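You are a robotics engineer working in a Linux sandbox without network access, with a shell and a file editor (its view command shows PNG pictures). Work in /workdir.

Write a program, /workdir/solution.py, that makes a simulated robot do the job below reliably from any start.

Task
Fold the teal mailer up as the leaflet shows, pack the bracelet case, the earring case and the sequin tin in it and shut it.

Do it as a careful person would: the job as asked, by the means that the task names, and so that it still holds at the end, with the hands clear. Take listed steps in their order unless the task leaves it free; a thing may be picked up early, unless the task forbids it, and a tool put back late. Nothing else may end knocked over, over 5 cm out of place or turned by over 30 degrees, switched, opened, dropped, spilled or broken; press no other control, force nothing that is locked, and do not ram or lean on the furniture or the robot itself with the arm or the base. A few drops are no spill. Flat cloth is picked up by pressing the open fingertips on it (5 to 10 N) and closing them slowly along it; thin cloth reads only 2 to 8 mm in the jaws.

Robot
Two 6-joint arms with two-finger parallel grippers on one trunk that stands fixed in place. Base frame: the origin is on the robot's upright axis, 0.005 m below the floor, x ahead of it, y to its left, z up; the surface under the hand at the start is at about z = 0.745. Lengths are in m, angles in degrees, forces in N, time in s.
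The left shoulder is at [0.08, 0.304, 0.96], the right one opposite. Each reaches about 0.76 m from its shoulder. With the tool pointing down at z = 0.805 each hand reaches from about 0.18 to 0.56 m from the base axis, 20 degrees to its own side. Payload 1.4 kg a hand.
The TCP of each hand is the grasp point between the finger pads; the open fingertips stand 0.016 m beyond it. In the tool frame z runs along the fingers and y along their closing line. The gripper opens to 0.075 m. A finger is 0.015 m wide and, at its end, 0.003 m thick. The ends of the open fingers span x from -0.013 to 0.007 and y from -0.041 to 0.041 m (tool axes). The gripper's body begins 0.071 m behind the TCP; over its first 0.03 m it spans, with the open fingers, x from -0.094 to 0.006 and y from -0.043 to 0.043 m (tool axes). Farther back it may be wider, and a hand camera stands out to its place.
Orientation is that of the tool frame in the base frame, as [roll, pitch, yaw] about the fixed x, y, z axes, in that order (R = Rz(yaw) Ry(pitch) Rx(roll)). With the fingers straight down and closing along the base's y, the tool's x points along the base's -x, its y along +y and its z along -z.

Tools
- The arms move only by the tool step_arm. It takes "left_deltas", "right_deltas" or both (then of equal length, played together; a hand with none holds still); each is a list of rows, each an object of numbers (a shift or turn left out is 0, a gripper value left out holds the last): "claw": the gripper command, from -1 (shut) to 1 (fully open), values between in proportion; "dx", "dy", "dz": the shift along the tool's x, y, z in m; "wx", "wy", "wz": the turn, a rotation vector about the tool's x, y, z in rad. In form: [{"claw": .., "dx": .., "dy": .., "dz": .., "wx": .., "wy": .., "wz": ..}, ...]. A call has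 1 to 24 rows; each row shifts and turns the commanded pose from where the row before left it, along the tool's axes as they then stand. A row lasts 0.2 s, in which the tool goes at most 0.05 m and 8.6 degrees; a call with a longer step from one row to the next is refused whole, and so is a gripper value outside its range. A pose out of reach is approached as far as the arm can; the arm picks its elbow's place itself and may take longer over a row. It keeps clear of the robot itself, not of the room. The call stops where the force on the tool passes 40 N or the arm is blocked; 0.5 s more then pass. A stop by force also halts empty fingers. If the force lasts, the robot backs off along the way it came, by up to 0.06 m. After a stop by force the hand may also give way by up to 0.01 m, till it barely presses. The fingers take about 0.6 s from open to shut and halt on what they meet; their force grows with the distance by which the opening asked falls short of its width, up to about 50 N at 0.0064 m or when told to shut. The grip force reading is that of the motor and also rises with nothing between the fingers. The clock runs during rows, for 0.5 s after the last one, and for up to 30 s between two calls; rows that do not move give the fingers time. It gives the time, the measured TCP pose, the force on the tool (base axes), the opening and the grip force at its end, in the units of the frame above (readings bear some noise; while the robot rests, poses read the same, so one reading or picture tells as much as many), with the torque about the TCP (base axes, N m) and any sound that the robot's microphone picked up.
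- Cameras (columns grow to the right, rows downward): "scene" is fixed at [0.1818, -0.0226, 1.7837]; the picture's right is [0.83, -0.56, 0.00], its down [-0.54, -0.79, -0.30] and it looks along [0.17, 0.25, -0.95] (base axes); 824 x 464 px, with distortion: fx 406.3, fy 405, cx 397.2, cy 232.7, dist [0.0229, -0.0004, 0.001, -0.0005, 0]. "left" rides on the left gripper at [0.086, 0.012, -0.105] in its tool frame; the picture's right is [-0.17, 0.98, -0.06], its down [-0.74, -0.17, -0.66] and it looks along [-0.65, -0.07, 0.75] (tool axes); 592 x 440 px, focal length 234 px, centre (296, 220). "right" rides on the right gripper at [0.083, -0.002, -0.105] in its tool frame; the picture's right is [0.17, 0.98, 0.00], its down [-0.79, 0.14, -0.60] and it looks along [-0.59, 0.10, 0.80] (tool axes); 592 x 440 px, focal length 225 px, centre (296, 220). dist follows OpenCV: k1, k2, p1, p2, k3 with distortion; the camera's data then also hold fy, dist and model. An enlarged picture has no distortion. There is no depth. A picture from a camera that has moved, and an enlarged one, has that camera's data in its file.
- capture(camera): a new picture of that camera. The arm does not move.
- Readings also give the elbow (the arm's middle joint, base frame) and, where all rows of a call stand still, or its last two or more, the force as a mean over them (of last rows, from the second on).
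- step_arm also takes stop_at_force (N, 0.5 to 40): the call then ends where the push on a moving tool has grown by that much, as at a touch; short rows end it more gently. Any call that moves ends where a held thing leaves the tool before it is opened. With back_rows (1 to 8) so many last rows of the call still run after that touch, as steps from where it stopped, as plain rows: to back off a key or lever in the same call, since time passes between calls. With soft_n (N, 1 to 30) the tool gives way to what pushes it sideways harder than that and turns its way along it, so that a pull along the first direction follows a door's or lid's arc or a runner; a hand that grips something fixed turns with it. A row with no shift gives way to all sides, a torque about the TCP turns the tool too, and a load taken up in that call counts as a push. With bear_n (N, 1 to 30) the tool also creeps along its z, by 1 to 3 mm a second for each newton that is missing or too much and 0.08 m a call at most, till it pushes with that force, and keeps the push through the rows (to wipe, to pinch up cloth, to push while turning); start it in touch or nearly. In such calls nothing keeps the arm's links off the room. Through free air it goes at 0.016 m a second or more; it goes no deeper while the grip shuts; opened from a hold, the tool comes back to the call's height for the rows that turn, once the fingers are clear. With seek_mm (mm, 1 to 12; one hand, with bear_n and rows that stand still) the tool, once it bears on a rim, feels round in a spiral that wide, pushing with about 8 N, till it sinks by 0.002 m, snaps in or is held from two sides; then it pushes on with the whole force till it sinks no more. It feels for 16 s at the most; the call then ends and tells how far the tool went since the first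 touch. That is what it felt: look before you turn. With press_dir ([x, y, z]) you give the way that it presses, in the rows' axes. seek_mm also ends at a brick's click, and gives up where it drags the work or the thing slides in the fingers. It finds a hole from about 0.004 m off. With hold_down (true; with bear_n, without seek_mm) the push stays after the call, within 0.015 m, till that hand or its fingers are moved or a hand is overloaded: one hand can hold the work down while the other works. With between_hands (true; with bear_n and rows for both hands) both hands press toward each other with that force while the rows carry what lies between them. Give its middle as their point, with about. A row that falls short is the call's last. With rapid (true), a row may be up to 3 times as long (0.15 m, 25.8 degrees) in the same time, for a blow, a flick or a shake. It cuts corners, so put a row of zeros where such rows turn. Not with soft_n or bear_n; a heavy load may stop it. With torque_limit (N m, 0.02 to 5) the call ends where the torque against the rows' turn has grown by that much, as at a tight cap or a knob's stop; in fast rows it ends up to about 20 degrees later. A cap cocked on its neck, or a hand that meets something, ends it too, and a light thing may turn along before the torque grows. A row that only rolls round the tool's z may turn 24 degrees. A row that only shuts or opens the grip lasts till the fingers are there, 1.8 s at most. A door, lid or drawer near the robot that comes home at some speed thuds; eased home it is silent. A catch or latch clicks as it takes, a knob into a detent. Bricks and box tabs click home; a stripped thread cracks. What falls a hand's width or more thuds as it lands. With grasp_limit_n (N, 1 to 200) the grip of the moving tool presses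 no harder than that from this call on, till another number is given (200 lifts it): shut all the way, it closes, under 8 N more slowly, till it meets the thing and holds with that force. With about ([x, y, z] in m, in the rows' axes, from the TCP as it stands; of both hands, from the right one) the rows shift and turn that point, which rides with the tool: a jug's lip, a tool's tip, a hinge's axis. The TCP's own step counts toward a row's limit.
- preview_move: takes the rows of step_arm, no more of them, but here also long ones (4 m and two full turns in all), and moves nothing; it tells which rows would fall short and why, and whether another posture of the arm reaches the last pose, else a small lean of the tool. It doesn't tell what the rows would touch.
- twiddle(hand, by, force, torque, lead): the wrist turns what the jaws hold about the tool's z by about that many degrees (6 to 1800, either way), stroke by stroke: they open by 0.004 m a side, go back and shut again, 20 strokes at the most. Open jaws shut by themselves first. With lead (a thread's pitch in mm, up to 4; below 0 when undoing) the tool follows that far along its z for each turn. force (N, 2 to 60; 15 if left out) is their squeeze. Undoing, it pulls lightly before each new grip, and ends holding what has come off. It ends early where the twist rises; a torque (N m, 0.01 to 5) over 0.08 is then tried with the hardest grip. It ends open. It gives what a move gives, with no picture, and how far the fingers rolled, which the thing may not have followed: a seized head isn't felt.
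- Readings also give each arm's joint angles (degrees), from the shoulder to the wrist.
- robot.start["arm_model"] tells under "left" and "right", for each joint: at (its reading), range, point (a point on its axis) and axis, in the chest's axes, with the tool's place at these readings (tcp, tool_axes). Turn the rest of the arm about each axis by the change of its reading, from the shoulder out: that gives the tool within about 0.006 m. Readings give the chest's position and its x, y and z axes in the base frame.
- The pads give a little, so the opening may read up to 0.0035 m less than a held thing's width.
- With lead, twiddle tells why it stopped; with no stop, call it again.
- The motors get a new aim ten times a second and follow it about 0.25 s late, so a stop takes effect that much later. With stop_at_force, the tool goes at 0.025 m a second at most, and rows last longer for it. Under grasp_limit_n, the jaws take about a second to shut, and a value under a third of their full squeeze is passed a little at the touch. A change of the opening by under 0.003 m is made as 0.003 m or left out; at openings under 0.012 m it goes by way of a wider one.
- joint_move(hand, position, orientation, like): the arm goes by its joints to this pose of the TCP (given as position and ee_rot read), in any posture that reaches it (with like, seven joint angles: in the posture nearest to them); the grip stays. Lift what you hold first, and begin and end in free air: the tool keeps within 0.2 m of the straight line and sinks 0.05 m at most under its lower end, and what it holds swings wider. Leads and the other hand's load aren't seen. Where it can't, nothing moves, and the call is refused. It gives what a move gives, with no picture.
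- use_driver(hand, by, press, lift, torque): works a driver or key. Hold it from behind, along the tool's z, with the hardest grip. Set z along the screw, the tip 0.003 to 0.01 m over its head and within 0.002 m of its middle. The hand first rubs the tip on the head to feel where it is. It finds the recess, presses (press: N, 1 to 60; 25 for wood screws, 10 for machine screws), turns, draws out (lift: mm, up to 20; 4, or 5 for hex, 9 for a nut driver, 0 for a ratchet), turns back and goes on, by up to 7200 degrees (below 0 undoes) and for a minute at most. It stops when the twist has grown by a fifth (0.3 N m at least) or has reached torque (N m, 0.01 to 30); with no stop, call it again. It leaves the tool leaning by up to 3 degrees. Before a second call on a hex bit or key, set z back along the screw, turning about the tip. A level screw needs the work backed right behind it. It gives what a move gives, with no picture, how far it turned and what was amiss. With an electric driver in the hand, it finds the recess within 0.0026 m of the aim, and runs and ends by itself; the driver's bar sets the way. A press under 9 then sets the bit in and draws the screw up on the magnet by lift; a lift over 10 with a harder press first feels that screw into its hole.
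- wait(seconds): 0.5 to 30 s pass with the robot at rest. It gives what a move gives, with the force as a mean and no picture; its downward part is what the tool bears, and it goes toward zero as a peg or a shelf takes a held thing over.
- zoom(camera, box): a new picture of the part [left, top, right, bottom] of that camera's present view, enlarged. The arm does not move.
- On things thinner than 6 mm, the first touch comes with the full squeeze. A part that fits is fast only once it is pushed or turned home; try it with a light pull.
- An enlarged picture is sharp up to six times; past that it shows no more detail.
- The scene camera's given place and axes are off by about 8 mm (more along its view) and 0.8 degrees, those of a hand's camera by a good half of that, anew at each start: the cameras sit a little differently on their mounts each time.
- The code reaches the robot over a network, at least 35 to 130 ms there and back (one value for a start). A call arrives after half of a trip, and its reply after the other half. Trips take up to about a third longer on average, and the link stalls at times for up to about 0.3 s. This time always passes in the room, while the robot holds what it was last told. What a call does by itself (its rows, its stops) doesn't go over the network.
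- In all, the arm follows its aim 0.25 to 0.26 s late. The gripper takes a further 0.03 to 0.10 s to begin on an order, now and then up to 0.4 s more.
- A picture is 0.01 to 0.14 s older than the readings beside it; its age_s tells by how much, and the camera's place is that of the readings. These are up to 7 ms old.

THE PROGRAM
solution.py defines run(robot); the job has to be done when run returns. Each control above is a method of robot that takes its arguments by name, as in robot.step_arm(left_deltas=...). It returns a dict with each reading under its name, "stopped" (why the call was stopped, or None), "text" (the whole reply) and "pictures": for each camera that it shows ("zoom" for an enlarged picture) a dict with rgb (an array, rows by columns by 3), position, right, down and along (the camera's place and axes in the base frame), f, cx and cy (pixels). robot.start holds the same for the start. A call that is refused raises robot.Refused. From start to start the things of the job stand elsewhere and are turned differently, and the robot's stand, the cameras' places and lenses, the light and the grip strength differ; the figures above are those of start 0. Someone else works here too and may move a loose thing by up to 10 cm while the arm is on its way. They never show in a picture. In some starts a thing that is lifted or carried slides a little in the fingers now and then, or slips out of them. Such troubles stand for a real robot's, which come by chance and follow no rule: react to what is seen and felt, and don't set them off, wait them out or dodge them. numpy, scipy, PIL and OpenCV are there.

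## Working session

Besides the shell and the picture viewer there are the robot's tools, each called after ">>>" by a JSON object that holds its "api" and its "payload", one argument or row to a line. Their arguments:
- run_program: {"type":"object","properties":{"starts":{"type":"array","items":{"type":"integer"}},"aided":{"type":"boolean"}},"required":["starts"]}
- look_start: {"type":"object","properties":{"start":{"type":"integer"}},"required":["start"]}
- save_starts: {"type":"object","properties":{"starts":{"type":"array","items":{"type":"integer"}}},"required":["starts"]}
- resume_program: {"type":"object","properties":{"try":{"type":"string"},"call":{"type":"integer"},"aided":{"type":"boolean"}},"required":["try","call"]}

Start 0 reads:
time_s: 0.0
left_position: [0.3404, 0.3757, 0.9572]
left_ee_rot: [179.4, -0.1, 179.3]
left_force: [-0.1, 0.3, 0.9]
left_wrist_torque: [0.02, -0.02, 0.03]
left_finger_gap: 0.075
left_finger_force: 0.1
left_joint angles: [-12.8, 13.5, 0.0, 94.7, 71.8, 90.6, -13.4]
left_elbow: [0.1401, 0.3179, 1.2169]
right_position: [0.2689, -0.0459, 0.9847]
right_ee_rot: [-179.6, 0.2, -179.9]
right_force: [-0.8, -0.8, -0.8]
right_wrist_torque: [-0.01, 0.02, 0.0]
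right_finger_gap: 0.075
right_finger_force: 0.0
right_joint angles: [45.4, 19.4, 0.0, 80.7, 80.1, 90.4, 45.2]
right_elbow: [0.1351, -0.2229, 1.209]
chest position: [-0.0001, 0.0002, 0.9602]
chest axes: [[1.0, -0.0003, 0.0], [0.0003, 1.0, 0.0], [0.0, 0.0, 1.0]]
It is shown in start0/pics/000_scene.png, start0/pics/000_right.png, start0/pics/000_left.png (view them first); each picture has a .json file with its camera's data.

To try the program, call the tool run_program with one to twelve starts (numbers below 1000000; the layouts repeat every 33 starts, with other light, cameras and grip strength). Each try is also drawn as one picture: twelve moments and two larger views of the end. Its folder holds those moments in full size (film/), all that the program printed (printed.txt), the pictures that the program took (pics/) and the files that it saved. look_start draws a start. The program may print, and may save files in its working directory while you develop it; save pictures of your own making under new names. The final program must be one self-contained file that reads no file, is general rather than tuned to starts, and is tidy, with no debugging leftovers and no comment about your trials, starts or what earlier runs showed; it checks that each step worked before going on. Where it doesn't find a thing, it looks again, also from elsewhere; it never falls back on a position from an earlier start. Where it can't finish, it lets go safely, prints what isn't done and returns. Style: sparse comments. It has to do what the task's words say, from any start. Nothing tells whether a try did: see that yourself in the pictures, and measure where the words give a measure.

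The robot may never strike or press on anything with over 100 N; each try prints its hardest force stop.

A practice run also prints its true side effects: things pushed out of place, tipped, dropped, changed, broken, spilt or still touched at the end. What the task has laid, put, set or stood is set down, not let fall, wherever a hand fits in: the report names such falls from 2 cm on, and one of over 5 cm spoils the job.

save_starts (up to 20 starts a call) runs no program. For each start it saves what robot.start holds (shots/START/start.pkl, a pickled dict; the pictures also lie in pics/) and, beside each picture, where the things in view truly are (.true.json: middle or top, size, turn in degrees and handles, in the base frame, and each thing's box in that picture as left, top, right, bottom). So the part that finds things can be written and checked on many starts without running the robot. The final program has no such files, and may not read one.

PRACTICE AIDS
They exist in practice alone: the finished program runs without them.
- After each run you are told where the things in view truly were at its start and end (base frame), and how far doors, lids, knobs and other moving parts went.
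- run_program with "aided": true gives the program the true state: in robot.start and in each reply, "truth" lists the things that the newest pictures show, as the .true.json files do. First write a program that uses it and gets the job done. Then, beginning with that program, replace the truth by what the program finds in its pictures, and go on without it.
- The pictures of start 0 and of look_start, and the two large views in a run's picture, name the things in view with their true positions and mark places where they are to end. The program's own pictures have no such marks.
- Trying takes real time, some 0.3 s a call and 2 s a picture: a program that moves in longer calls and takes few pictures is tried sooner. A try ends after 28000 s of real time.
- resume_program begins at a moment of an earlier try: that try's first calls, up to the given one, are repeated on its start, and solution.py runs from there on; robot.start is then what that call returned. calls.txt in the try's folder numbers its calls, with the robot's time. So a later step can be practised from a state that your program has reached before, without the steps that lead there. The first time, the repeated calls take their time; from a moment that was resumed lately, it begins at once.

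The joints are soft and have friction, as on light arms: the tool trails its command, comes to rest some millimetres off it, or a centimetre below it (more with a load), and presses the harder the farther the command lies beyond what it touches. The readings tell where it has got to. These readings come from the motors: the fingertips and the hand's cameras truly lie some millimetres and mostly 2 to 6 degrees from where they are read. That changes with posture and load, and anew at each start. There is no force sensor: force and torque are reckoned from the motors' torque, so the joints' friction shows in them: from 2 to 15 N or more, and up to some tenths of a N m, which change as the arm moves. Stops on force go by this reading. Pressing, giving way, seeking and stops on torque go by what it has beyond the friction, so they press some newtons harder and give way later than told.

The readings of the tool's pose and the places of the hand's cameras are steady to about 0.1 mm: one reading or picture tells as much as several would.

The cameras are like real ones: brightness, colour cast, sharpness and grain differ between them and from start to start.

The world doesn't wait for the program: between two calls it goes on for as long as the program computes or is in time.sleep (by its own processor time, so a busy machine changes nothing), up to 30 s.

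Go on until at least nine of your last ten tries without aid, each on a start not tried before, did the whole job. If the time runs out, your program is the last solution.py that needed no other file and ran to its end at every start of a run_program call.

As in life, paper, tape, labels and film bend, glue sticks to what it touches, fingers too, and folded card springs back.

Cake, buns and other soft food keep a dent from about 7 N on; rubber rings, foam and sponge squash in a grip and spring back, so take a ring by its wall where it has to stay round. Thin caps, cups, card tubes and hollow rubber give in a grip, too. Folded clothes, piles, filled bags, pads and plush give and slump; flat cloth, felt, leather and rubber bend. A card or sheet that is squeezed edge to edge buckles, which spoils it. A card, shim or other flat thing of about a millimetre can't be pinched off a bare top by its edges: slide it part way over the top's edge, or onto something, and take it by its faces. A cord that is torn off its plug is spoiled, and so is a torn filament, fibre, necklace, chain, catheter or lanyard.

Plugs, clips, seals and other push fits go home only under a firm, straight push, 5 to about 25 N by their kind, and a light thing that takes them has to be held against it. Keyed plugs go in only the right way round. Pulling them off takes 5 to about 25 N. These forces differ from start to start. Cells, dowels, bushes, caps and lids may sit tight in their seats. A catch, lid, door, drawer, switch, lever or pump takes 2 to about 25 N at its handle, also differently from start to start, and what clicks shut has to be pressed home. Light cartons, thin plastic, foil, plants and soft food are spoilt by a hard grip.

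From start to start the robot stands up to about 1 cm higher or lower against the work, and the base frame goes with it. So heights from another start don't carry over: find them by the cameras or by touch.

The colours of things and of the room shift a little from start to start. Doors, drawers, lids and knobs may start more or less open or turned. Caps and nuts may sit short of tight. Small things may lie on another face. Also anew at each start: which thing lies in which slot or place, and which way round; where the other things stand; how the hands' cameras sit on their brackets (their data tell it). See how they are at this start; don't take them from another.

```bash
cd /workdir && ls -laR . | head -50 && cat start0/pics/*.json
```

```text
.:
total 16
drwxr-xr-x  4 agent agent 4096 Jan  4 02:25 .
drwxr-xr-x 22 root  root  4096 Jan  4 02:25 ..
drwxr-xr-x  2 agent agent 4096 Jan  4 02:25 pics
drwxr-xr-x  3 agent agent 4096 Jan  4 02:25 start0

./pics:
total 8
drwxr-xr-x 2 agent agent 4096 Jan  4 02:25 .
drwxr-xr-x 4 agent agent 4096 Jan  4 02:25 ..

./start0:
total 12
drwxr-xr-x 3 agent agent 4096 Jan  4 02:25 .
drwxr-xr-x 4 agent agent 4096 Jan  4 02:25 ..
drwxr-xr-x 2 agent agent 4096 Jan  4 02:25 pics

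./start0/pics:
total 1148
drwxr-xr-x 2 agent agent   4096 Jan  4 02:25 .
drwxr-xr-x 3 agent agent   4096 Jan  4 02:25 ..
-rw-r--r-- 1 agent agent    199 Jan  1  1970 000_left.json
-rw-r--r-- 1 agent agent 343926 Jan  1  1970 000_left.png
-rw-r--r-- 1 agent agent    199 Jan  1  1970 000_right.json
-rw-r--r-- 1 agent agent 314619 Jan  1  1970 000_right.png
-rw-r--r-- 1 agent agent    276 Jan  1  1970 000_scene.json
-rw-r--r-- 1 agent agent 495153 Jan  1  1970 000_scene.png
{"position": [0.2549, 0.3885, 1.0615], "right": [0.1809, 0.9809, 0.0709], "down": [0.7341, -0.1826, 0.6541], "along": [0.6546, -0.0662, -0.7531], "f": 233.5, "cx": 296.0, "cy": 220.0, "age_s": 0.038}{"position": [0.1852, -0.0479, 1.0892], "right": [-0.1771, 0.9841, -0.0117], "down": [0.7839, 0.1483, 0.603], "along": [0.5951, 0.0977, -0.7977], "f": 224.8, "cx": 296.0, "cy": 220.0, "age_s": 0.045}{"position": [0.1818, -0.0226, 1.7837], "right": [0.8278, -0.561, 0.0], "down": [-0.5355, -0.7902, -0.2981], "along": [0.1672, 0.2468, -0.9545], "f": 406.3, "cx": 397.2, "cy": 232.7, "fy": 405.0, "dist": [0.0229, -0.0004, 0.001, -0.0005, 0], "model": "radial", "age_s": 0.045}
```

View /workdir/start0/pics/000_scene.png

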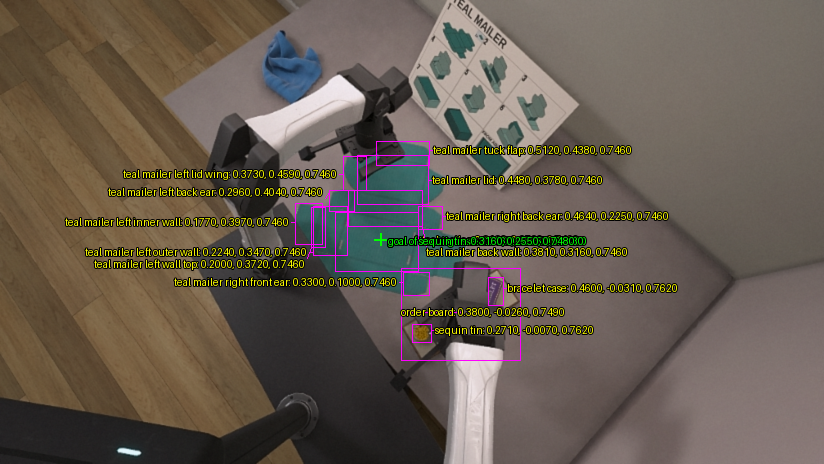

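View /workdir/start0/pics/000_right.png

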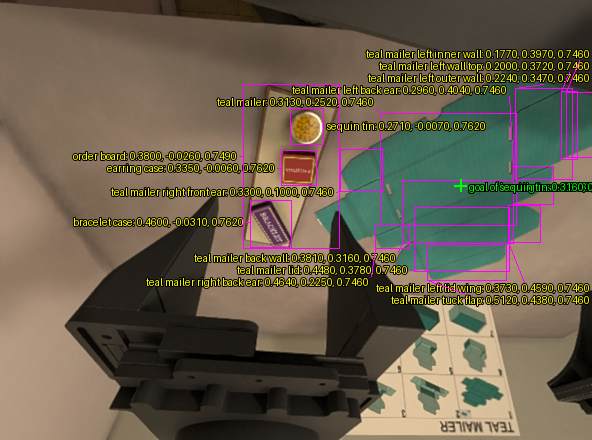

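View /workdir/start0/pics/000_left.png

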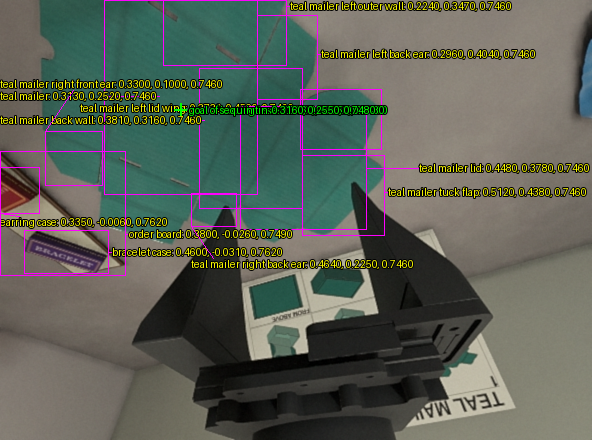

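>>> {"api": "save_starts", "payload": {
  "starts": [0,1,2,3,4,5,6,7,8,9,10,11,12,13,14,15,16,17,18,19]
}}

```text
shots/0: start.pkl, pics/000_scene.true.json, pics/000_right.true.json, pics/000_left.true.json
shots/1: start.pkl, pics/000_scene.true.json, pics/000_right.true.json, pics/000_left.true.json
shots/2: start.pkl, pics/000_scene.true.json, pics/000_right.true.json, pics/000_left.true.json
shots/3: start.pkl, pics/000_scene.true.json, pics/000_right.true.json, pics/000_left.true.json
shots/4: start.pkl, pics/000_scene.true.json, pics/000_right.true.json, pics/000_left.true.json
shots/5: start.pkl, pics/000_scene.true.json, pics/000_right.true.json, pics/000_left.true.json
shots/6: start.pkl, pics/000_scene.true.json, pics/000_right.true.json, pics/000_left.true.json
shots/7: start.pkl, pics/000_scene.true.json, pics/000_right.true.json, pics/000_left.true.json
shots/8: start.pkl, pics/000_scene.true.json, pics/000_right.true.json, pics/000_left.true.json
shots/9: start.pkl, pics/000_scene.true.json, pics/000_right.true.json, pics/000_left.true.json
shots/10: start.pkl, pics/000_scene.true.json, pics/000_right.true.json, pics/000_left.true.json
shots/11: start.pkl, pics/000_scene.true.json, pics/000_right.true.json, pics/000_left.true.json
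shots/12: start.pkl, pics/000_scene.true.json, pics/000_right.true.json, pics/000_left.true.json
shots/13: start.pkl, pics/000_scene.true.json, pics/000_right.true.json, pics/000_left.true.json
shots/14: start.pkl, pics/000_scene.true.json, pics/000_right.true.json, pics/000_left.true.json
shots/15: start.pkl, pics/000_scene.true.json, pics/000_right.true.json, pics/000_left.true.json
shots/16: start.pkl, pics/000_scene.true.json, pics/000_right.true.json, pics/000_left.true.json
shots/17: start.pkl, pics/000_scene.true.json, pics/000_right.true.json, pics/000_left.true.json
shots/18: start.pkl, pics/000_scene.true.json, pics/000_right.true.json, pics/000_left.true.json
shots/19: start.pkl, pics/000_scene.true.json, pics/000_right.true.json, pics/000_left.true.json
```

```bash
cd /workdir; nproc; free -g; python3 -c "import cv2, scipy, numpy, PIL; print(cv2.__version__, scipy.__version__, numpy.__version__, PIL.__version__)"; python3 --version; pip list 2>/dev/null
```

```text
2
               total        used        free      shared  buff/cache   available
Mem:               3           0           3           0           0           3
Swap:              0           0           0
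4.12.0 1.16.1 2.3.5 12.3.0
Python 3.13.15
```

```bash
cd /workdir && ls -la shots/0 shots/0/pics; cat shots/0/pics/000_scene.true.json; echo; cat shots/0/pics/000_left.true.json; echo; python3 -c "
import pickle
d=pickle.load(open('shots/0/start.pkl','rb'))
for k,v in d.items():
    if k=='pictures':
        for c,p in v.items(): print(c,{a:(b if a!='rgb' else b.shape) for a,b in p.items()})
    else: print(k,':',v)
"
```

```text
shots/0:
total 2664
drwxr-xr-x  3 agent agent    4096 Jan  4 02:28 .
drwxr-xr-x 22 agent agent    4096 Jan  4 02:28 ..
drwxr-xr-x  2 agent agent    4096 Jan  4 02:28 pics
-rw-r--r--  1 agent agent 2714652 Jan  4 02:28 start.pkl

shots/0/pics:
total 1128
drwxr-xr-x 2 agent agent   4096 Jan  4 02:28 .
drwxr-xr-x 3 agent agent   4096 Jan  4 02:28 ..
-rw-r--r-- 1 agent agent    199 Jan  1  1970 000_left.json
-rw-r--r-- 1 agent agent 331527 Jan  1  1970 000_left.png
-rw-r--r-- 1 agent agent   3251 Jan  1  1970 000_left.true.json
-rw-r--r-- 1 agent agent    199 Jan  1  1970 000_right.json
-rw-r--r-- 1 agent agent 295239 Jan  1  1970 000_right.png
-rw-r--r-- 1 agent agent   3350 Jan  1  1970 000_right.true.json
-rw-r--r-- 1 agent agent    276 Jan  1  1970 000_scene.json
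-rw-r--r-- 1 agent agent 487995 Jan  1  1970 000_scene.png
-rw-r--r-- 1 agent agent   3325 Jan  1  1970 000_scene.true.json
{"time_s": 0.0, "things": [{"name": "teal mailer", "centre": [0.313, 0.252, 0.746], "size": [0.196, 0.123, 0.003], "yaw": -47.0, "tilt": 0, "foot_top_z": [0.745, 0.748], "box": [335, 212, 418, 271]}, {"name": "bracelet case", "centre": [0.46, -0.031, 0.762], "size": [0.1, 0.04, 0.017], "yaw": 32.0, "tilt": 0, "foot_top_z": [0.754, 0.771], "box": [488, 277, 503, 305]}, {"name": "teal mailer inside", "top": [0.316, 0.255, 0.748], "size": [0.152, 0.096], "yaw": -47.0}, {"name": "earring case", "centre": [0.335, -0.006, 0.762], "size": [0.05, 0.05, 0.017], "yaw": -83.0, "tilt": 0, "foot_top_z": [0.754, 0.771]}, {"name": "sequin tin", "centre": [0.271, -0.007, 0.762], "size": [0.044, 0.044, 0.017], "yaw": 52.0, "tilt": 0, "foot_top_z": [0.754, 0.771], "box": [412, 324, 431, 342]}, {"name": "teal mailer left back ear", "centre": [0.296, 0.404, 0.746], "handles": [[0.278, 0.417, 0.746]], "moves": "turns", "axis": [0.73, 0.68, 0.0], "pivot": [0.317, 0.385, 0.746], "now": 0.0, "shut_open": [90.0, 0.0], "box": [329, 190, 354, 211]}, {"name": "teal mailer back wall", "centre": [0.381, 0.316, 0.746], "moves": "turns", "axis": [0.68, -0.73, 0.0], "pivot": [0.358, 0.294, 0.746], "now": -0.0, "shut_open": [90.0, 0.0], "box": [348, 190, 422, 226]}, {"name": "teal mailer left lid wing", "centre": [0.373, 0.459, 0.746], "handles": [[0.367, 0.484, 0.746]], "moves": "turns", "axis": [0.73, 0.68, 0.0], "pivot": [0.387, 0.44, 0.746], "now": 0.0, "shut_open": [90.0, 0.0], "box": [343, 156, 366, 190]}, {"name": "teal mailer lid", "centre": [0.448, 0.378, 0.746], "moves": "turns", "axis": [0.68, -0.73, 0.0], "pivot": [0.404, 0.337, 0.746], "now": -0.0, "shut_open": [90.0, 0.0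], "box": [357, 155, 428, 204]}, {"name": "teal mailer left outer wall", "centre": [0.224, 0.347, 0.746], "moves": "turns", "axis": [0.73, 0.68, 0.0], "pivot": [0.246, 0.324, 0.746], "now": 0.0, "shut_open": [90.0, 0.0], "box": [313, 206, 347, 255]}, {"name": "teal mailer left wall top", "centre": [0.2, 0.372, 0.746], "moves": "turns", "axis": [0.73, 0.68, 0.0], "pivot": [0.203, 0.37, 0.746], "now": 0.0, "shut_open": [90.0, 0.0], "box": [311, 207, 325, 247]}, {"name": "order board", "centre": [0.38, -0.026, 0.749], "size": [0.1, 0.29, 0.009], "yaw": -93.0, "tilt": 0, "foot_top_z": [0.745, 0.754], "box": [401, 268, 520, 360]}, {"name": "teal mailer left inner wall", "centre": [0.177, 0.397, 0.746], "handles": [[0.161, 0.414, 0.746]], "moves": "turns", "axis": [0.73, 0.68, 0.0], "pivot": [0.198, 0.374, 0.746], "now": 0.0, "shut_open": [90.0, 0.0], "box": [295, 203, 322, 244]}, {"name": "teal mailer tuck flap", "centre": [0.512, 0.438, 0.746], "handles": [[0.526, 0.452, 0.746]], "moves": "turns", "axis": [0.68, -0.73, 0.0], "pivot": [0.491, 0.419, 0.746], "now": -0.0, "shut_open": [90.0, 0.0], "box": [376, 141, 429, 165]}, {"name": "teal mailer right front ear", "centre": [0.33, 0.1, 0.746], "handles": [[0.348, 0.086, 0.746]], "moves": "turns", "axis": [-0.73, -0.68, 0.0], "pivot": [0.31, 0.118, 0.746], "now": -0.0, "shut_open": [90.0, 0.0], "box": [403, 272, 429, 295]}, {"name": "teal mailer right back ear", "centre": [0.464, 0.225, 0.746], "handles": [[0.476, 0.206, 0.746]], "moves": "turns", "axis": [-0.73, -0.68, 0.0], "pivot": [0.446, 0.247, 0.746], "now": 0.0, "shut_open": [90.0, 0.0], "box": [418, 206, 442, 229]}]}
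{"time_s": 0.0, "things": [{"name": "teal mailer", "centre": [0.313, 0.252, 0.746], "size": [0.196, 0.123, 0.003], "yaw": -47.0, "tilt": 0, "foot_top_z": [0.745, 0.748], "box": [104, 0, 257, 194]}, {"name": "bracelet case", "centre": [0.46, -0.031, 0.762], "size": [0.1, 0.04, 0.017], "yaw": 32.0, "tilt": 0, "foot_top_z": [0.754, 0.771], "box": [24, 230, 108, 273]}, {"name": "teal mailer inside", "top": [0.316, 0.255, 0.748], "size": [0.152, 0.096], "yaw": -47.0}, {"name": "earring case", "centre": [0.335, -0.006, 0.762], "size": [0.05, 0.05, 0.017], "yaw": -83.0, "tilt": 0, "foot_top_z": [0.754, 0.771], "box": [0, 167, 39, 213]}, {"name": "sequin tin", "centre": [0.271, -0.007, 0.762], "size": [0.044, 0.044, 0.017], "yaw": 52.0, "tilt": 0, "foot_top_z": [0.754, 0.771]}, {"name": "teal mailer left back ear", "centre": [0.296, 0.404, 0.746], "handles": [[0.278, 0.417, 0.746]], "moves": "turns", "axis": [0.73, 0.68, 0.0], "pivot": [0.317, 0.385, 0.746], "now": 0.0, "shut_open": [90.0, 0.0], "box": [257, 15, 317, 99]}, {"name": "teal mailer back wall", "centre": [0.381, 0.316, 0.746], "moves": "turns", "axis": [0.68, -0.73, 0.0], "pivot": [0.358, 0.294, 0.746], "now": -0.0, "shut_open": [90.0, 0.0], "box": [199, 68, 302, 208]}, {"name": "teal mailer left lid wing", "centre": [0.373, 0.459, 0.746], "handles": [[0.367, 0.484, 0.746]], "moves": "turns", "axis": [0.73, 0.68, 0.0], "pivot": [0.387, 0.44, 0.746], "now": 0.0, "shut_open": [90.0, 0.0], "box": [300, 89, 381, 149]}, {"name": "teal mailer lid", "centre": [0.448, 0.378, 0.746], "moves": "turns", "axis": [0.68, -0.73, 0.0], "pivot": [0.404, 0.337, 0.746], "now": -0.0, "shut_open": [90.0, 0.0], "box": [240, 106, 366, 229]}, {"name": "teal mailer left outer wall", "centre": [0.224, 0.347, 0.746], "moves": "turns", "axis":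 [0.73, 0.68, 0.0], "pivot": [0.246, 0.324, 0.746], "now": 0.0, "shut_open": [90.0, 0.0], "box": [163, 0, 286, 65]}, {"name": "teal mailer left wall top", "centre": [0.2, 0.372, 0.746], "moves": "turns", "axis": [0.73, 0.68, 0.0], "pivot": [0.203, 0.37, 0.746], "now": 0.0, "shut_open": [90.0, 0.0]}, {"name": "order board", "centre": [0.38, -0.026, 0.749], "size": [0.1, 0.29, 0.009], "yaw": -93.0, "tilt": 0, "foot_top_z": [0.745, 0.754], "box": [0, 151, 125, 275]}, {"name": "teal mailer left inner wall", "centre": [0.177, 0.397, 0.746], "handles": [[0.161, 0.414, 0.746]], "moves": "turns", "axis": [0.73, 0.68, 0.0], "pivot": [0.198, 0.374, 0.746], "now": 0.0, "shut_open": [90.0, 0.0]}, {"name": "teal mailer tuck flap", "centre": [0.512, 0.438, 0.746], "handles": [[0.526, 0.452, 0.746]], "moves": "turns", "axis": [0.68, -0.73, 0.0], "pivot": [0.491, 0.419, 0.746], "now": -0.0, "shut_open": [90.0, 0.0], "box": [302, 155, 384, 235]}, {"name": "teal mailer right front ear", "centre": [0.33, 0.1, 0.746], "handles": [[0.348, 0.086, 0.746]], "moves": "turns", "axis": [-0.73, -0.68, 0.0], "pivot": [0.31, 0.118, 0.746], "now": -0.0, "shut_open": [90.0, 0.0], "box": [45, 131, 102, 185]}, {"name": "teal mailer right back ear", "centre": [0.464, 0.225, 0.746], "handles": [[0.476, 0.206, 0.746]], "moves": "turns", "axis": [-0.73, -0.68, 0.0], "pivot": [0.446, 0.247, 0.746], "now": 0.0, "shut_open": [90.0, 0.0], "box": [191, 193, 236, 226]}]}
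stopped : None
text : time_s: 0.0
left_position: [0.3404, 0.3757, 0.9572]
left_ee_rot: [179.4, -0.1, 179.3]
left_force: [-0.1, 0.3, 0.9]
left_wrist_torque: [0.02, -0.02, 0.03]
left_finger_gap: 0.075
left_finger_force: 0.1
left_joint angles: [-12.8, 13.5, 0.0, 94.7, 71.8, 90.6, -13.4]
left_elbow: [0.1401, 0.3179, 1.2169]
right_position: [0.2689, -0.0459, 0.9847]
right_ee_rot: [-179.6, 0.2, -179.9]
right_force: [-0.8, -0.8, -0.8]
right_wrist_torque: [-0.01, 0.02, 0.0]
right_finger_gap: 0.075
right_finger_force: 0.0
right_joint angles: [45.4, 19.4, 0.0, 80.7, 80.1, 90.4, 45.2]
right_elbow: [0.1351, -0.2229, 1.209]
chest position: [-0.0001, 0.0002, 0.9602]
chest axes: [[1.0, -0.0003, 0.0], [0.0003, 1.0, 0.0], [0.0, 0.0, 1.0]]
time_s : 0.0
left_position : [0.3404, 0.3757, 0.9572]
left_ee_rot : [179.4, -0.1, 179.3]
left_force : [-0.1, 0.3, 0.9]
left_wrist_torque : [0.02, -0.02, 0.03]
left_finger_gap : 0.075
left_finger_force : 0.1
left_joint angles : [-12.8, 13.5, 0.0, 94.7, 71.8, 90.6, -13.4]
left_elbow : [0.1401, 0.3179, 1.2169]
right_position : [0.2689, -0.0459, 0.9847]
right_ee_rot : [-179.6, 0.2, -179.9]
right_force : [-0.8, -0.8, -0.8]
right_wrist_torque : [-0.01, 0.02, 0.0]
right_finger_gap : 0.075
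right_finger_force : 0.0
right_joint angles : [45.4, 19.4, 0.0, 80.7, 80.1, 90.4, 45.2]
right_elbow : [0.1351, -0.2229, 1.209]
chest position : [-0.0001, 0.0002, 0.9602]
chest axes : [[1.0, -0.0003, 0.0], [0.0003, 1.0, 0.0], [0.0, 0.0, 1.0]]
scene {'position': array([ 0.1818, -0.0226,  1.7837]), 'right': array([ 0.8278, -0.561 ,  0.    ]), 'down': array([-0.5355, -0.7902, -0.2981]), 'along': array([ 0.1672,  0.2468, -0.9545]), 'f': 406.3, 'cx': 397.2, 'cy': 232.7, 'fy': 405.0, 'dist': array([ 0.0229, -0.0004,  0.001 , -0.0005,  0.    ]), 'model': 'radial', 'age_s': 0.045, 'rgb': (464, 824, 3)}
right {'position': array([ 0.1852, -0.0479,  1.0892]), 'right': array([-0.1771,  0.9841, -0.0117]), 'down': array([0.7839, 0.1483, 0.603 ]), 'along': array([ 0.5951,  0.0977, -0.7977]), 'f': 224.8, 'cx': 296.0, 'cy': 220.0, 'age_s': 0.045, 'rgb': (440, 592, 3)}
left {'position': array([0.2549, 0.3885, 1.0615]), 'right': array([0.1809, 0.9809, 0.0709]), 'down': array([ 0.7341, -0.1826,  0.6541]), 'along': array([ 0.6546, -0.0662, -0.7531]), 'f': 233.5, 'cx': 296.0, 'cy': 220.0, 'age_s': 0.038, 'rgb': (440, 592, 3)}
arm_model : {'left': {'at': [-12.76, 13.47, 0.0, 94.67, 71.84, 90.63, -13.41], 'range': [[-148.0, 173.0], [-88.0, 118.0], [0.0, 0.0], [2.0, 175.0], [-88.0, 88.0], [2.0, 178.0], [-118.0, 118.0]], 'point': [[0.06, 0.3, -0.0409], [0.0795, 0.3044, 0.0], [0.0795, 0.3044, 0.0], [0.1395, 0.318, 0.2567], [0.3848, 0.3736, 0.2375], [0.4233, 0.3823, 0.1635], [0.3847, 0.374, 0.1282]], 'axis': [[0.0, 0.0, -1.0], [-0.2209, 0.9753, 0.0], [0.0, 0.0, 0.0], [-0.2209, 0.9753, 0.0], [-0.2209, 0.9753, 0.0], [0.9753, 0.2209, 0.0004], [0.002, -0.0108, 0.9999]], 'slides': [False, False, False, False, False, False, False], 'tcp': [0.3405, 0.3759, -0.0027], 'tool_axes': [[-0.9999, 0.0113, 0.0022],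 [0.0113, 0.9999, 0.0108], [-0.002, 0.0108, -0.9999]]}, 'right': {'at': [45.37, 19.36, 0.0, 80.74, 80.08, 90.43, 45.24], 'range': [[-148.0, 173.0], [-88.0, 118.0], [0.0, 0.0], [2.0, 175.0], [-88.0, 88.0], [2.0, 178.0], [-118.0, 118.0]], 'point': [[0.06, -0.3, -0.0409], [0.074, -0.2857, 0.0], [0.074, -0.2857, 0.0], [0.1355, -0.2235, 0.2491], [0.3124, -0.0443, 0.2652], [0.34, -0.0164, 0.191], [0.3123, -0.0448, 0.1559]], 'axis': [[0.0, 0.0, 1.0], [-0.7116, 0.7025, 0.0], [0.0, 0.0, 0.0], [-0.7116, 0.7025, 0.0], [-0.7116, 0.7025, 0.0], [-0.7025, -0.7116, 0.0032], [0.0031, -0.0076, -1.0]], 'slides': [False, False, False, False, False, False, False], 'tcp': [0.2687, -0.0459, 0.0247], 'tool_axes': [[-1.0, -0.0023, -0.0031], [-0.0023, 1.0, -0.0076], [0.0031, -0.0076, -1.0]]}}
```

>>> {"api": "save_starts", "payload": {
  "starts": [20,21,22,23,24,25,26,27,28,29,30,31,32]
}}

```text
shots/20: start.pkl, pics/000_scene.true.json, pics/000_right.true.json, pics/000_left.true.json
shots/21: start.pkl, pics/000_scene.true.json, pics/000_right.true.json, pics/000_left.true.json
shots/22: start.pkl, pics/000_scene.true.json, pics/000_right.true.json, pics/000_left.true.json
shots/23: start.pkl, pics/000_scene.true.json, pics/000_right.true.json, pics/000_left.true.json
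shots/24: start.pkl, pics/000_scene.true.json, pics/000_right.true.json, pics/000_left.true.json
shots/25: start.pkl, pics/000_scene.true.json, pics/000_right.true.json, pics/000_left.true.json
shots/26: start.pkl, pics/000_scene.true.json, pics/000_right.true.json, pics/000_left.true.json
shots/27: start.pkl, pics/000_scene.true.json, pics/000_right.true.json, pics/000_left.true.json
shots/28: start.pkl, pics/000_scene.true.json, pics/000_right.true.json, pics/000_left.true.json
shots/29: start.pkl, pics/000_scene.true.json, pics/000_right.true.json, pics/000_left.true.json
shots/30: start.pkl, pics/000_scene.true.json, pics/000_right.true.json, pics/000_left.true.json
shots/31: start.pkl, pics/000_scene.true.json, pics/000_right.true.json, pics/000_left.true.json
shots/32: start.pkl, pics/000_scene.true.json, pics/000_right.true.json, pics/000_left.true.json
```

```bash
cd /workdir && mkdir -p dev && cat > dev/summ.py <<'E'
import json,pickle,numpy as np
from PIL import Image
for s in range(33):
    T={}
    for c in ['scene','left','right']:
        for t in json.load(open(f'shots/{s}/pics/000_{c}.true.json'))['things']: T[t['name']]=t
    d=pickle.load(open(f'shots/{s}/start.pkl','rb'))
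    o=f'{s:2d} '
    for n in T:
        if 'size' in T[n]:
            t=T[n]; o+=f"\n     {n}: {t.get('centre',t.get('top'))} {t['size']} {t['yaw']} {t.get('tilt')}"
    print(o, '\n    ',d['left_position'],d['right_position'], d['pictures']['scene']['position'])
ims=[Image.open(f'shots/{s}/pics/000_scene.png') for s in range(33)]
print(set(i.size for i in ims))
E
python3 dev/summ.py | head -100
```

```text
 0 
     teal mailer: [0.313, 0.252, 0.746] [0.196, 0.123, 0.003] -47.0 0
     bracelet case: [0.46, -0.031, 0.762] [0.1, 0.04, 0.017] 32.0 0
     teal mailer inside: [0.316, 0.255, 0.748] [0.152, 0.096] -47.0 None
     earring case: [0.335, -0.006, 0.762] [0.05, 0.05, 0.017] -83.0 0
     sequin tin: [0.271, -0.007, 0.762] [0.044, 0.044, 0.017] 52.0 0
     order board: [0.38, -0.026, 0.749] [0.1, 0.29, 0.009] -93.0 0 
     [0.3404, 0.3757, 0.9572] [0.2689, -0.0459, 0.9847] [ 0.1818 -0.0226  1.7837]
 1 
     teal mailer: [0.364, 0.125, 0.744] [0.196, 0.123, 0.003] -90.0 0
     bracelet case: [0.287, -0.121, 0.761] [0.1, 0.04, 0.017] -158.0 0
     teal mailer inside: [0.368, 0.125, 0.746] [0.152, 0.096] -90.0 None
     earring case: [0.392, -0.113, 0.761] [0.05, 0.05, 0.017] 57.0 0
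     sequin tin: [0.469, -0.104, 0.761] [0.044, 0.044, 0.017] 154.0 0
     order board: [0.367, -0.101, 0.748] [0.1, 0.29, 0.009] 96.0 0 
     [0.2985, 0.1482, 0.9969] [0.2513, -0.1029, 1.0198] [0.2063 0.5479 2.1088]
 2 
     teal mailer: [0.468, 0.107, 0.748] [0.196, 0.123, 0.003] -176.0 0
     bracelet case: [0.423, -0.353, 0.764] [0.1, 0.04, 0.017] 69.0 0
     teal mailer inside: [0.469, 0.103, 0.749] [0.152, 0.096] -176.0 None
     earring case: [0.375, -0.254, 0.764] [0.05, 0.05, 0.017] 15.0 0
     sequin tin: [0.321, -0.17, 0.764] [0.044, 0.044, 0.017] 84.0 0
     order board: [0.377, -0.287, 0.751] [0.1, 0.29, 0.009] -145.0 0 
     [0.2712, 0.0412, 0.9622] [0.3379, -0.2013, 0.9601] [0.2277 0.1353 1.7604]
 3 
     teal mailer: [0.441, 0.228, 0.747] [0.196, 0.123, 0.003] -104.0 0
     bracelet case: [0.57, -0.175, 0.763] [0.1, 0.04, 0.017] 155.0 0
     teal mailer inside: [0.445, 0.227, 0.749] [0.152, 0.096] -104.0 None
     earring case: [0.453, -0.131, 0.763] [0.05, 0.05, 0.017] -142.0 0
     sequin tin: [0.361, -0.133, 0.763] [0.044, 0.044, 0.017] 45.0 0
     order board: [0.485, -0.15, 0.75] [0.1, 0.29, 0.009] -96.0 0 
     [0.2977, 0.1489, 0.9832] [0.3085, -0.1208, 0.9933] [0.2935 0.358  1.748 ]
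 4 
     teal mailer: [0.431, 0.388, 0.744] [0.196, 0.123, 0.003] -49.0 0
     bracelet case: [0.592, -0.025, 0.76] [0.1, 0.04, 0.017] -60.0 0
     teal mailer inside: [0.434, 0.391, 0.746] [0.152, 0.096] -49.0 None
     earring case: [0.513, 0.022, 0.76] [0.05, 0.05, 0.017] 76.0 0
     sequin tin: [0.443, 0.087, 0.76] [0.044, 0.044, 0.017] 46.0 0 
     [0.2654, 0.3334, 1.0219] [0.3116, -0.368, 0.9543] [0.1431 0.1949 2.2223]
 5 
     teal mailer: [0.438, 0.118, 0.737] [0.196, 0.123, 0.003] -114.0 0
     bracelet case: [0.47, -0.264, 0.753] [0.1, 0.04, 0.017] 171.0 0
     teal mailer inside: [0.442, 0.116, 0.739] [0.152, 0.096] -114.0 None
     earring case: [0.352, -0.247, 0.753] [0.05, 0.05, 0.017] -33.0 0
     sequin tin: [0.288, -0.221, 0.753] [0.044, 0.044, 0.017] 109.0 0
     order board: [0.381, -0.24, 0.74] [0.1, 0.29, 0.009] -98.0 0 
     [0.2638, 0.0642, 0.9847] [0.3237, -0.2244, 0.9482] [0.3249 0.2467 1.7622]
 6 
     teal mailer: [0.407, 0.087, 0.748] [0.196, 0.123, 0.003] -100.0 0
     bracelet case: [0.309, -0.118, 0.765] [0.1, 0.04, 0.017] 21.0 1
     teal mailer inside: [0.411, 0.086, 0.749] [0.152, 0.096] -100.0 None
     earring case: [0.408, -0.137, 0.765] [0.05, 0.05, 0.017] -26.0 1
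     sequin tin: [0.497, -0.183, 0.765] [0.044, 0.044, 0.017] -108.0 1
     order board: [0.384, -0.146, 0.752] [0.1, 0.29, 0.009] 69.0 1 
     [0.2585, 0.0867, 1.0081] [0.2814, -0.179, 1.0103] [0.0958 0.3684 2.0688]
 7 
     teal mailer: [0.391, 0.213, 0.735] [0.196, 0.123, 0.003] -75.0 0
     bracelet case: [0.577, -0.14, 0.751] [0.1, 0.04, 0.017] -32.0 0
     teal mailer inside: [0.395, 0.214, 0.737] [0.152, 0.096] -75.0 None
     earring case: [0.465, -0.141, 0.751] [0.05, 0.05, 0.017] -67.0 0
     sequin tin: [0.374, -0.126, 0.751] [0.044, 0.044, 0.017] 77.0 0
     order board: [0.486, -0.13, 0.738] [0.1, 0.29, 0.009] -105.0 0 
     [0.2901, 0.1649, 0.9931] [0.3124, -0.1144, 0.947] [0.1184 0.4482 2.0646]
 8 
     teal mailer: [0.342, 0.377, 0.739] [0.196, 0.123, 0.003] -92.0 0
     bracelet case: [0.446, -0.093, 0.755] [0.1, 0.04, 0.017] 143.0 0
     teal mailer inside: [0.346, 0.377, 0.74] [0.152, 0.096] -92.0 None
     earring case: [0.344, -0.093, 0.755] [0.05, 0.05, 0.017] -27.0 0
     sequin tin: [0.272, -0.1, 0.755] [0.044, 0.044, 0.017] -167.0 0
     order board: [0.366, -0.101, 0.742] [0.1, 0.29, 0.009] -84.0 0 
     [0.3501, 0.3015, 0.9506] [0.2716, -0.0099, 0.9515] [0.2431 0.3969 1.7974]
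 9 
     teal mailer: [0.413, -0.024, 0.743] [0.196, 0.123, 0.003] -92.0 0
     bracelet case: [0.477, -0.353, 0.76] [0.1, 0.04, 0.017] -71.0 0
     teal mailer inside: [0.417, -0.025, 0.745] [0.152, 0.096] -92.0 None
     earring case: [0.396, -0.315, 0.76] [0.05, 0.05, 0.017] -4.0 0
     sequin tin: [0.317, -0.267, 0.76] [0.044, 0.044, 0.017] 167.0 0
     order board: [0.423, -0.313, 0.747] [0.1, 0.29, 0.009] -124.0 0 
     [0.2723, 0.0316, 0.9557] [0.311, -0.3087, 0.9539] [0.2767 0.1227 1.7676]
10 
     teal mailer: [0.418, 0.217, 0.735] [0.196, 0.123, 0.003] -80.0 0
     bracelet case: [0.507, -0.218, 0.751] [0.1, 0.04, 0.017] 131.0 0
     teal mailer inside: [0.422, 0.217, 0.737] [0.152, 0.096] -80.0 None
     earring case: [0.461, -0.131, 0.751] [0.05, 0.05, 0.017] 104.0 0
     sequin tin: [0.406, -0.085, 0.751] [0.044, 0.044, 0.017] 108.0 0 
     [0.2845, 0.1772, 1.0196] [0.2763, -0.4469, 0.9459] [0.3825 0.3515 1.8094]
11 
     teal mailer: [0.358, 0.213, 0.738] [0.196, 0.123, 0.003] -69.0 0
     bracelet case: [0.398, -0.19, 0.754] [0.1, 0.04, 0.017] 161.0 0
     teal mailer inside: [0.362, 0.215, 0.74] [0.152, 0.096] -69.0 None
     earring case: [0.323, -0.123, 0.754] [0.05, 0.05, 0.017] 38.0 0
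     sequin tin: [0.265, -0.056, 0.754] [0.044, 0.044, 0.017] 96.0 0
     order board: [0.338, -0.119, 0.741] [0.1, 0.29, 0.009] -131.0 0 
     [0.3325, 0.2085, 0.9484] [0.3193, -0.0978, 0.9494] [-0.0447  1.1188  1.5289]
12 
     teal mailer: [0.4, 0.095, 0.742] [0.196, 0.123, 0.003] -98.0 0
     bracelet case: [0.498, -0.207, 0.758] [0.1, 0.04, 0.017] 96.0 0
     teal mailer inside: [0.404, 0.094, 0.744] [0.152, 0.096] -98.0 None
     earring case: [0.388, -0.193, 0.758] [0.05, 0.05, 0.017] 134.0 0
     sequin tin: [0.317, -0.218, 0.758] [0.044, 0.044, 0.017] -92.0 0
```

```bash
cd /workdir && cat > dev/summ.py <<'E'
import json,pickle,numpy as np
from PIL import Image, ImageDraw
for s in range(33):
    T={}
    for c in ['scene','left','right']:
        for t in json.load(open(f'shots/{s}/pics/000_{c}.true.json'))['things']: T[t['name']]=t
    d=pickle.load(open(f'shots/{s}/start.pkl','rb'))
    g=lambda n:(T[n]['centre'][:2],T[n]['yaw']) if n in T else None
    print(s,T['teal mailer']['centre'],T['teal mailer']['yaw'],T['teal mailer']['size'][:2],'B',g('bracelet case'),'E',g('earring case'),'S',g('sequin tin'),'cam',d['pictures']['scene']['position'].round(2), d['pictures']['scene']['f'],[n for n in T if 'teal mailer' not in n and n not in('bracelet case','earring case','sequin tin','order board')])
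ims=[Image.open(f'shots/{s}/pics/000_scene.png') for s in range(33)]
print(set(i.size for i in ims))
for k in range(3):
    M=Image.new('RGB',(618*3,348*4))
    for i,im in enumerate(ims[k*12:k*12+12]):
        im=im.resize((618,348)); ImageDraw.Draw(im).text((5,5),str(k*12+i),fill='yellow')
        M.paste(im,(618*(i%3),348*(i//3)))
    M.save(f'dev/m{k}.png')
E
python3 dev/summ.py
```

```text
0 [0.313, 0.252, 0.746] -47.0 [0.196, 0.123] B ([0.46, -0.031], 32.0) E ([0.335, -0.006], -83.0) S ([0.271, -0.007], 52.0) cam [ 0.18 -0.02  1.78] 406.3 []
1 [0.364, 0.125, 0.744] -90.0 [0.196, 0.123] B ([0.287, -0.121], -158.0) E ([0.392, -0.113], 57.0) S ([0.469, -0.104], 154.0) cam [0.21 0.55 2.11] 639.4 []
2 [0.468, 0.107, 0.748] -176.0 [0.196, 0.123] B ([0.423, -0.353], 69.0) E ([0.375, -0.254], 15.0) S ([0.321, -0.17], 84.0) cam [0.23 0.14 1.76] 640.3 []
3 [0.441, 0.228, 0.747] -104.0 [0.196, 0.123] B ([0.57, -0.175], 155.0) E ([0.453, -0.131], -142.0) S ([0.361, -0.133], 45.0) cam [0.29 0.36 1.75] 484.5 []
4 [0.431, 0.388, 0.744] -49.0 [0.196, 0.123] B ([0.592, -0.025], -60.0) E ([0.513, 0.022], 76.0) S ([0.443, 0.087], 46.0) cam [0.14 0.19 2.22] 626.8 []
5 [0.438, 0.118, 0.737] -114.0 [0.196, 0.123] B ([0.47, -0.264], 171.0) E ([0.352, -0.247], -33.0) S ([0.288, -0.221], 109.0) cam [0.32 0.25 1.76] 517.7 []
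6 [0.407, 0.087, 0.748] -100.0 [0.196, 0.123] B ([0.309, -0.118], 21.0) E ([0.408, -0.137], -26.0) S ([0.497, -0.183], -108.0) cam [0.1  0.37 2.07] 633.1 []
7 [0.391, 0.213, 0.735] -75.0 [0.196, 0.123] B ([0.577, -0.14], -32.0) E ([0.465, -0.141], -67.0) S ([0.374, -0.126], 77.0) cam [0.12 0.45 2.06] 658.8 []
8 [0.342, 0.377, 0.739] -92.0 [0.196, 0.123] B ([0.446, -0.093], 143.0) E ([0.344, -0.093], -27.0) S ([0.272, -0.1], -167.0) cam [0.24 0.4  1.8 ] 449.8 []
9 [0.413, -0.024, 0.743] -92.0 [0.196, 0.123] B ([0.477, -0.353], -71.0) E ([0.396, -0.315], -4.0) S ([0.317, -0.267], 167.0) cam [0.28 0.12 1.77] 615.4 []
10 [0.418, 0.217, 0.735] -80.0 [0.196, 0.123] B ([0.507, -0.218], 131.0) E ([0.461, -0.131], 104.0) S ([0.406, -0.085], 108.0) cam [0.38 0.35 1.81] 468.5 []
11 [0.358, 0.213, 0.738] -69.0 [0.196, 0.123] B ([0.398, -0.19], 161.0) E ([0.323, -0.123], 38.0) S ([0.265, -0.056], 96.0) cam [-0.04  1.12  1.53] 645.8 []
12 [0.4, 0.095, 0.742] -98.0 [0.196, 0.123] B ([0.498, -0.207], 96.0) E ([0.388, -0.193], 134.0) S ([0.317, -0.218], -92.0) cam [0.19 0.42 2.08] 639.4 []
13 [0.471, 0.214, 0.741] -88.0 [0.196, 0.123] B ([0.507, -0.19], 101.0) E ([0.616, -0.161], -46.0) S ([0.683, -0.096], -139.0) cam [0.4  0.23 1.79] 596.5 []
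14 [0.332, 0.359, 0.739] -117.0 [0.196, 0.123] B ([0.398, -0.028], -20.0) E ([0.39, -0.108], 103.0) S ([0.369, -0.195], 23.0) cam [0.24 0.39 1.8 ] 442.4 []
15 [0.419, 0.093, 0.743] -77.0 [0.196, 0.123] B ([0.52, -0.243], -143.0) E ([0.39, -0.217], -28.0) S ([0.308, -0.218], 143.0) cam [0.36 0.13 1.82] 549.0 []
16 [0.466, -0.009, 0.738] -64.0 [0.196, 0.123] B ([0.431, -0.294], -158.0) E ([0.534, -0.333], -127.0) S ([0.576, -0.418], 130.0) cam [0.32 0.24 2.06] 601.2 []
17 [0.414, -0.06, 0.736] -80.0 [0.196, 0.123] B ([0.499, -0.391], -80.0) E ([0.404, -0.334], -128.0) S ([0.359, -0.278], 18.0) cam [ 0.28 -0.39  1.78] 518.6 []
18 [0.359, 0.254, 0.745] -87.0 [0.196, 0.123] B ([0.411, -0.125], 160.0) E ([0.518, -0.143], -153.0) S ([0.594, -0.106], 9.0) cam [0.29 0.2  1.84] 520.4 []
19 [0.329, 0.14, 0.735] -123.0 [0.196, 0.123] B ([0.511, -0.142], 4.0) E ([0.403, -0.164], -33.0) S ([0.325, -0.138], 105.0) cam [0.23 0.15 1.76] 536.4 []
20 [0.462, 0.245, 0.741] -101.0 [0.196, 0.123] B ([0.347, -0.081], 102.0) E ([0.437, -0.071], -99.0) S ([0.544, -0.061], -10.0) cam [0.38 0.4  1.79] 537.2 []
21 [0.422, 0.095, 0.734] -71.0 [0.196, 0.123] B ([0.437, -0.15], -18.0) E ([0.534, -0.124], -117.0) S ([0.621, -0.108], -27.0) cam [0.26 0.3  1.72] 525.2 []
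22 [0.428, 0.252, 0.741] -101.0 [0.196, 0.123] B ([0.55, -0.058], 6.0) E ([0.449, -0.055], 164.0) S ([0.362, -0.089], 165.0) cam [0.33 0.33 1.78] 552.1 []
23 [0.469, 0.121, 0.746] -75.0 [0.196, 0.123] B ([0.538, -0.29], -44.0) E ([0.416, -0.265], 103.0) S ([0.33, -0.278], -166.0) cam [0.4  0.34 1.77] 438.3 []
24 [0.458, 0.162, 0.741] -68.0 [0.196, 0.123] B ([0.414, -0.104], -35.0) E ([0.509, -0.188], -138.0) S ([0.556, -0.234], -35.0) cam [0.49 0.27 1.77] 438.6 []
25 [0.413, 0.279, 0.748] -125.0 [0.196, 0.123] B ([0.558, -0.04], -39.0) E ([0.465, -0.018], 59.0) S ([0.369, -0.036], 58.0) cam [0.15 0.5  2.11] 620.6 []
26 [0.327, 0.155, 0.741] -90.0 [0.196, 0.123] B ([0.367, -0.185], 157.0) E ([0.464, -0.226], 80.0) S ([0.534, -0.235], -91.0) cam [0.29 0.37 1.71] 422.7 []
27 [0.375, 0.022, 0.735] -96.0 [0.196, 0.123] B ([0.425, -0.367], -1.0) E ([0.359, -0.309], -159.0) S ([0.28, -0.254], -113.0) cam [0.24 0.24 1.7 ] 475.2 []
28 [0.316, 0.206, 0.736] -80.0 [0.196, 0.123] B ([0.527, -0.137], -46.0) E ([0.433, -0.16], -152.0) S ([0.345, -0.151], -71.0) cam [ 0.22 -0.28  1.77] 548.5 []
29 [0.358, 0.162, 0.736] -54.0 [0.196, 0.123] B ([0.528, -0.131], 20.0) E ([0.42, -0.105], -37.0) S ([0.334, -0.126], 75.0) cam [ 0.38 -0.36  2.08] 633.1 []
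30 [0.297, 0.36, 0.745] -70.0 [0.196, 0.123] B ([0.388, -0.035], 15.0) E ([0.5, -0.006], 77.0) S ([0.568, 0.001], 180.0) cam [0.28 0.29 1.8 ] 473.5 []
31 [0.403, 0.079, 0.732] -108.0 [0.196, 0.123] B ([0.464, -0.286], 151.0) E ([0.365, -0.242], -115.0) S ([0.281, -0.215], 130.0) cam [0.32 0.14 1.76] 549.5 []
32 [0.434, -0.034, 0.744] -84.0 [0.196, 0.123] B ([0.372, -0.341], -158.0) E ([0.472, -0.32], 134.0) S ([0.552, -0.334], 106.0) cam [0.41 0.08 1.75] 494.0 []
{(824, 464)}
```

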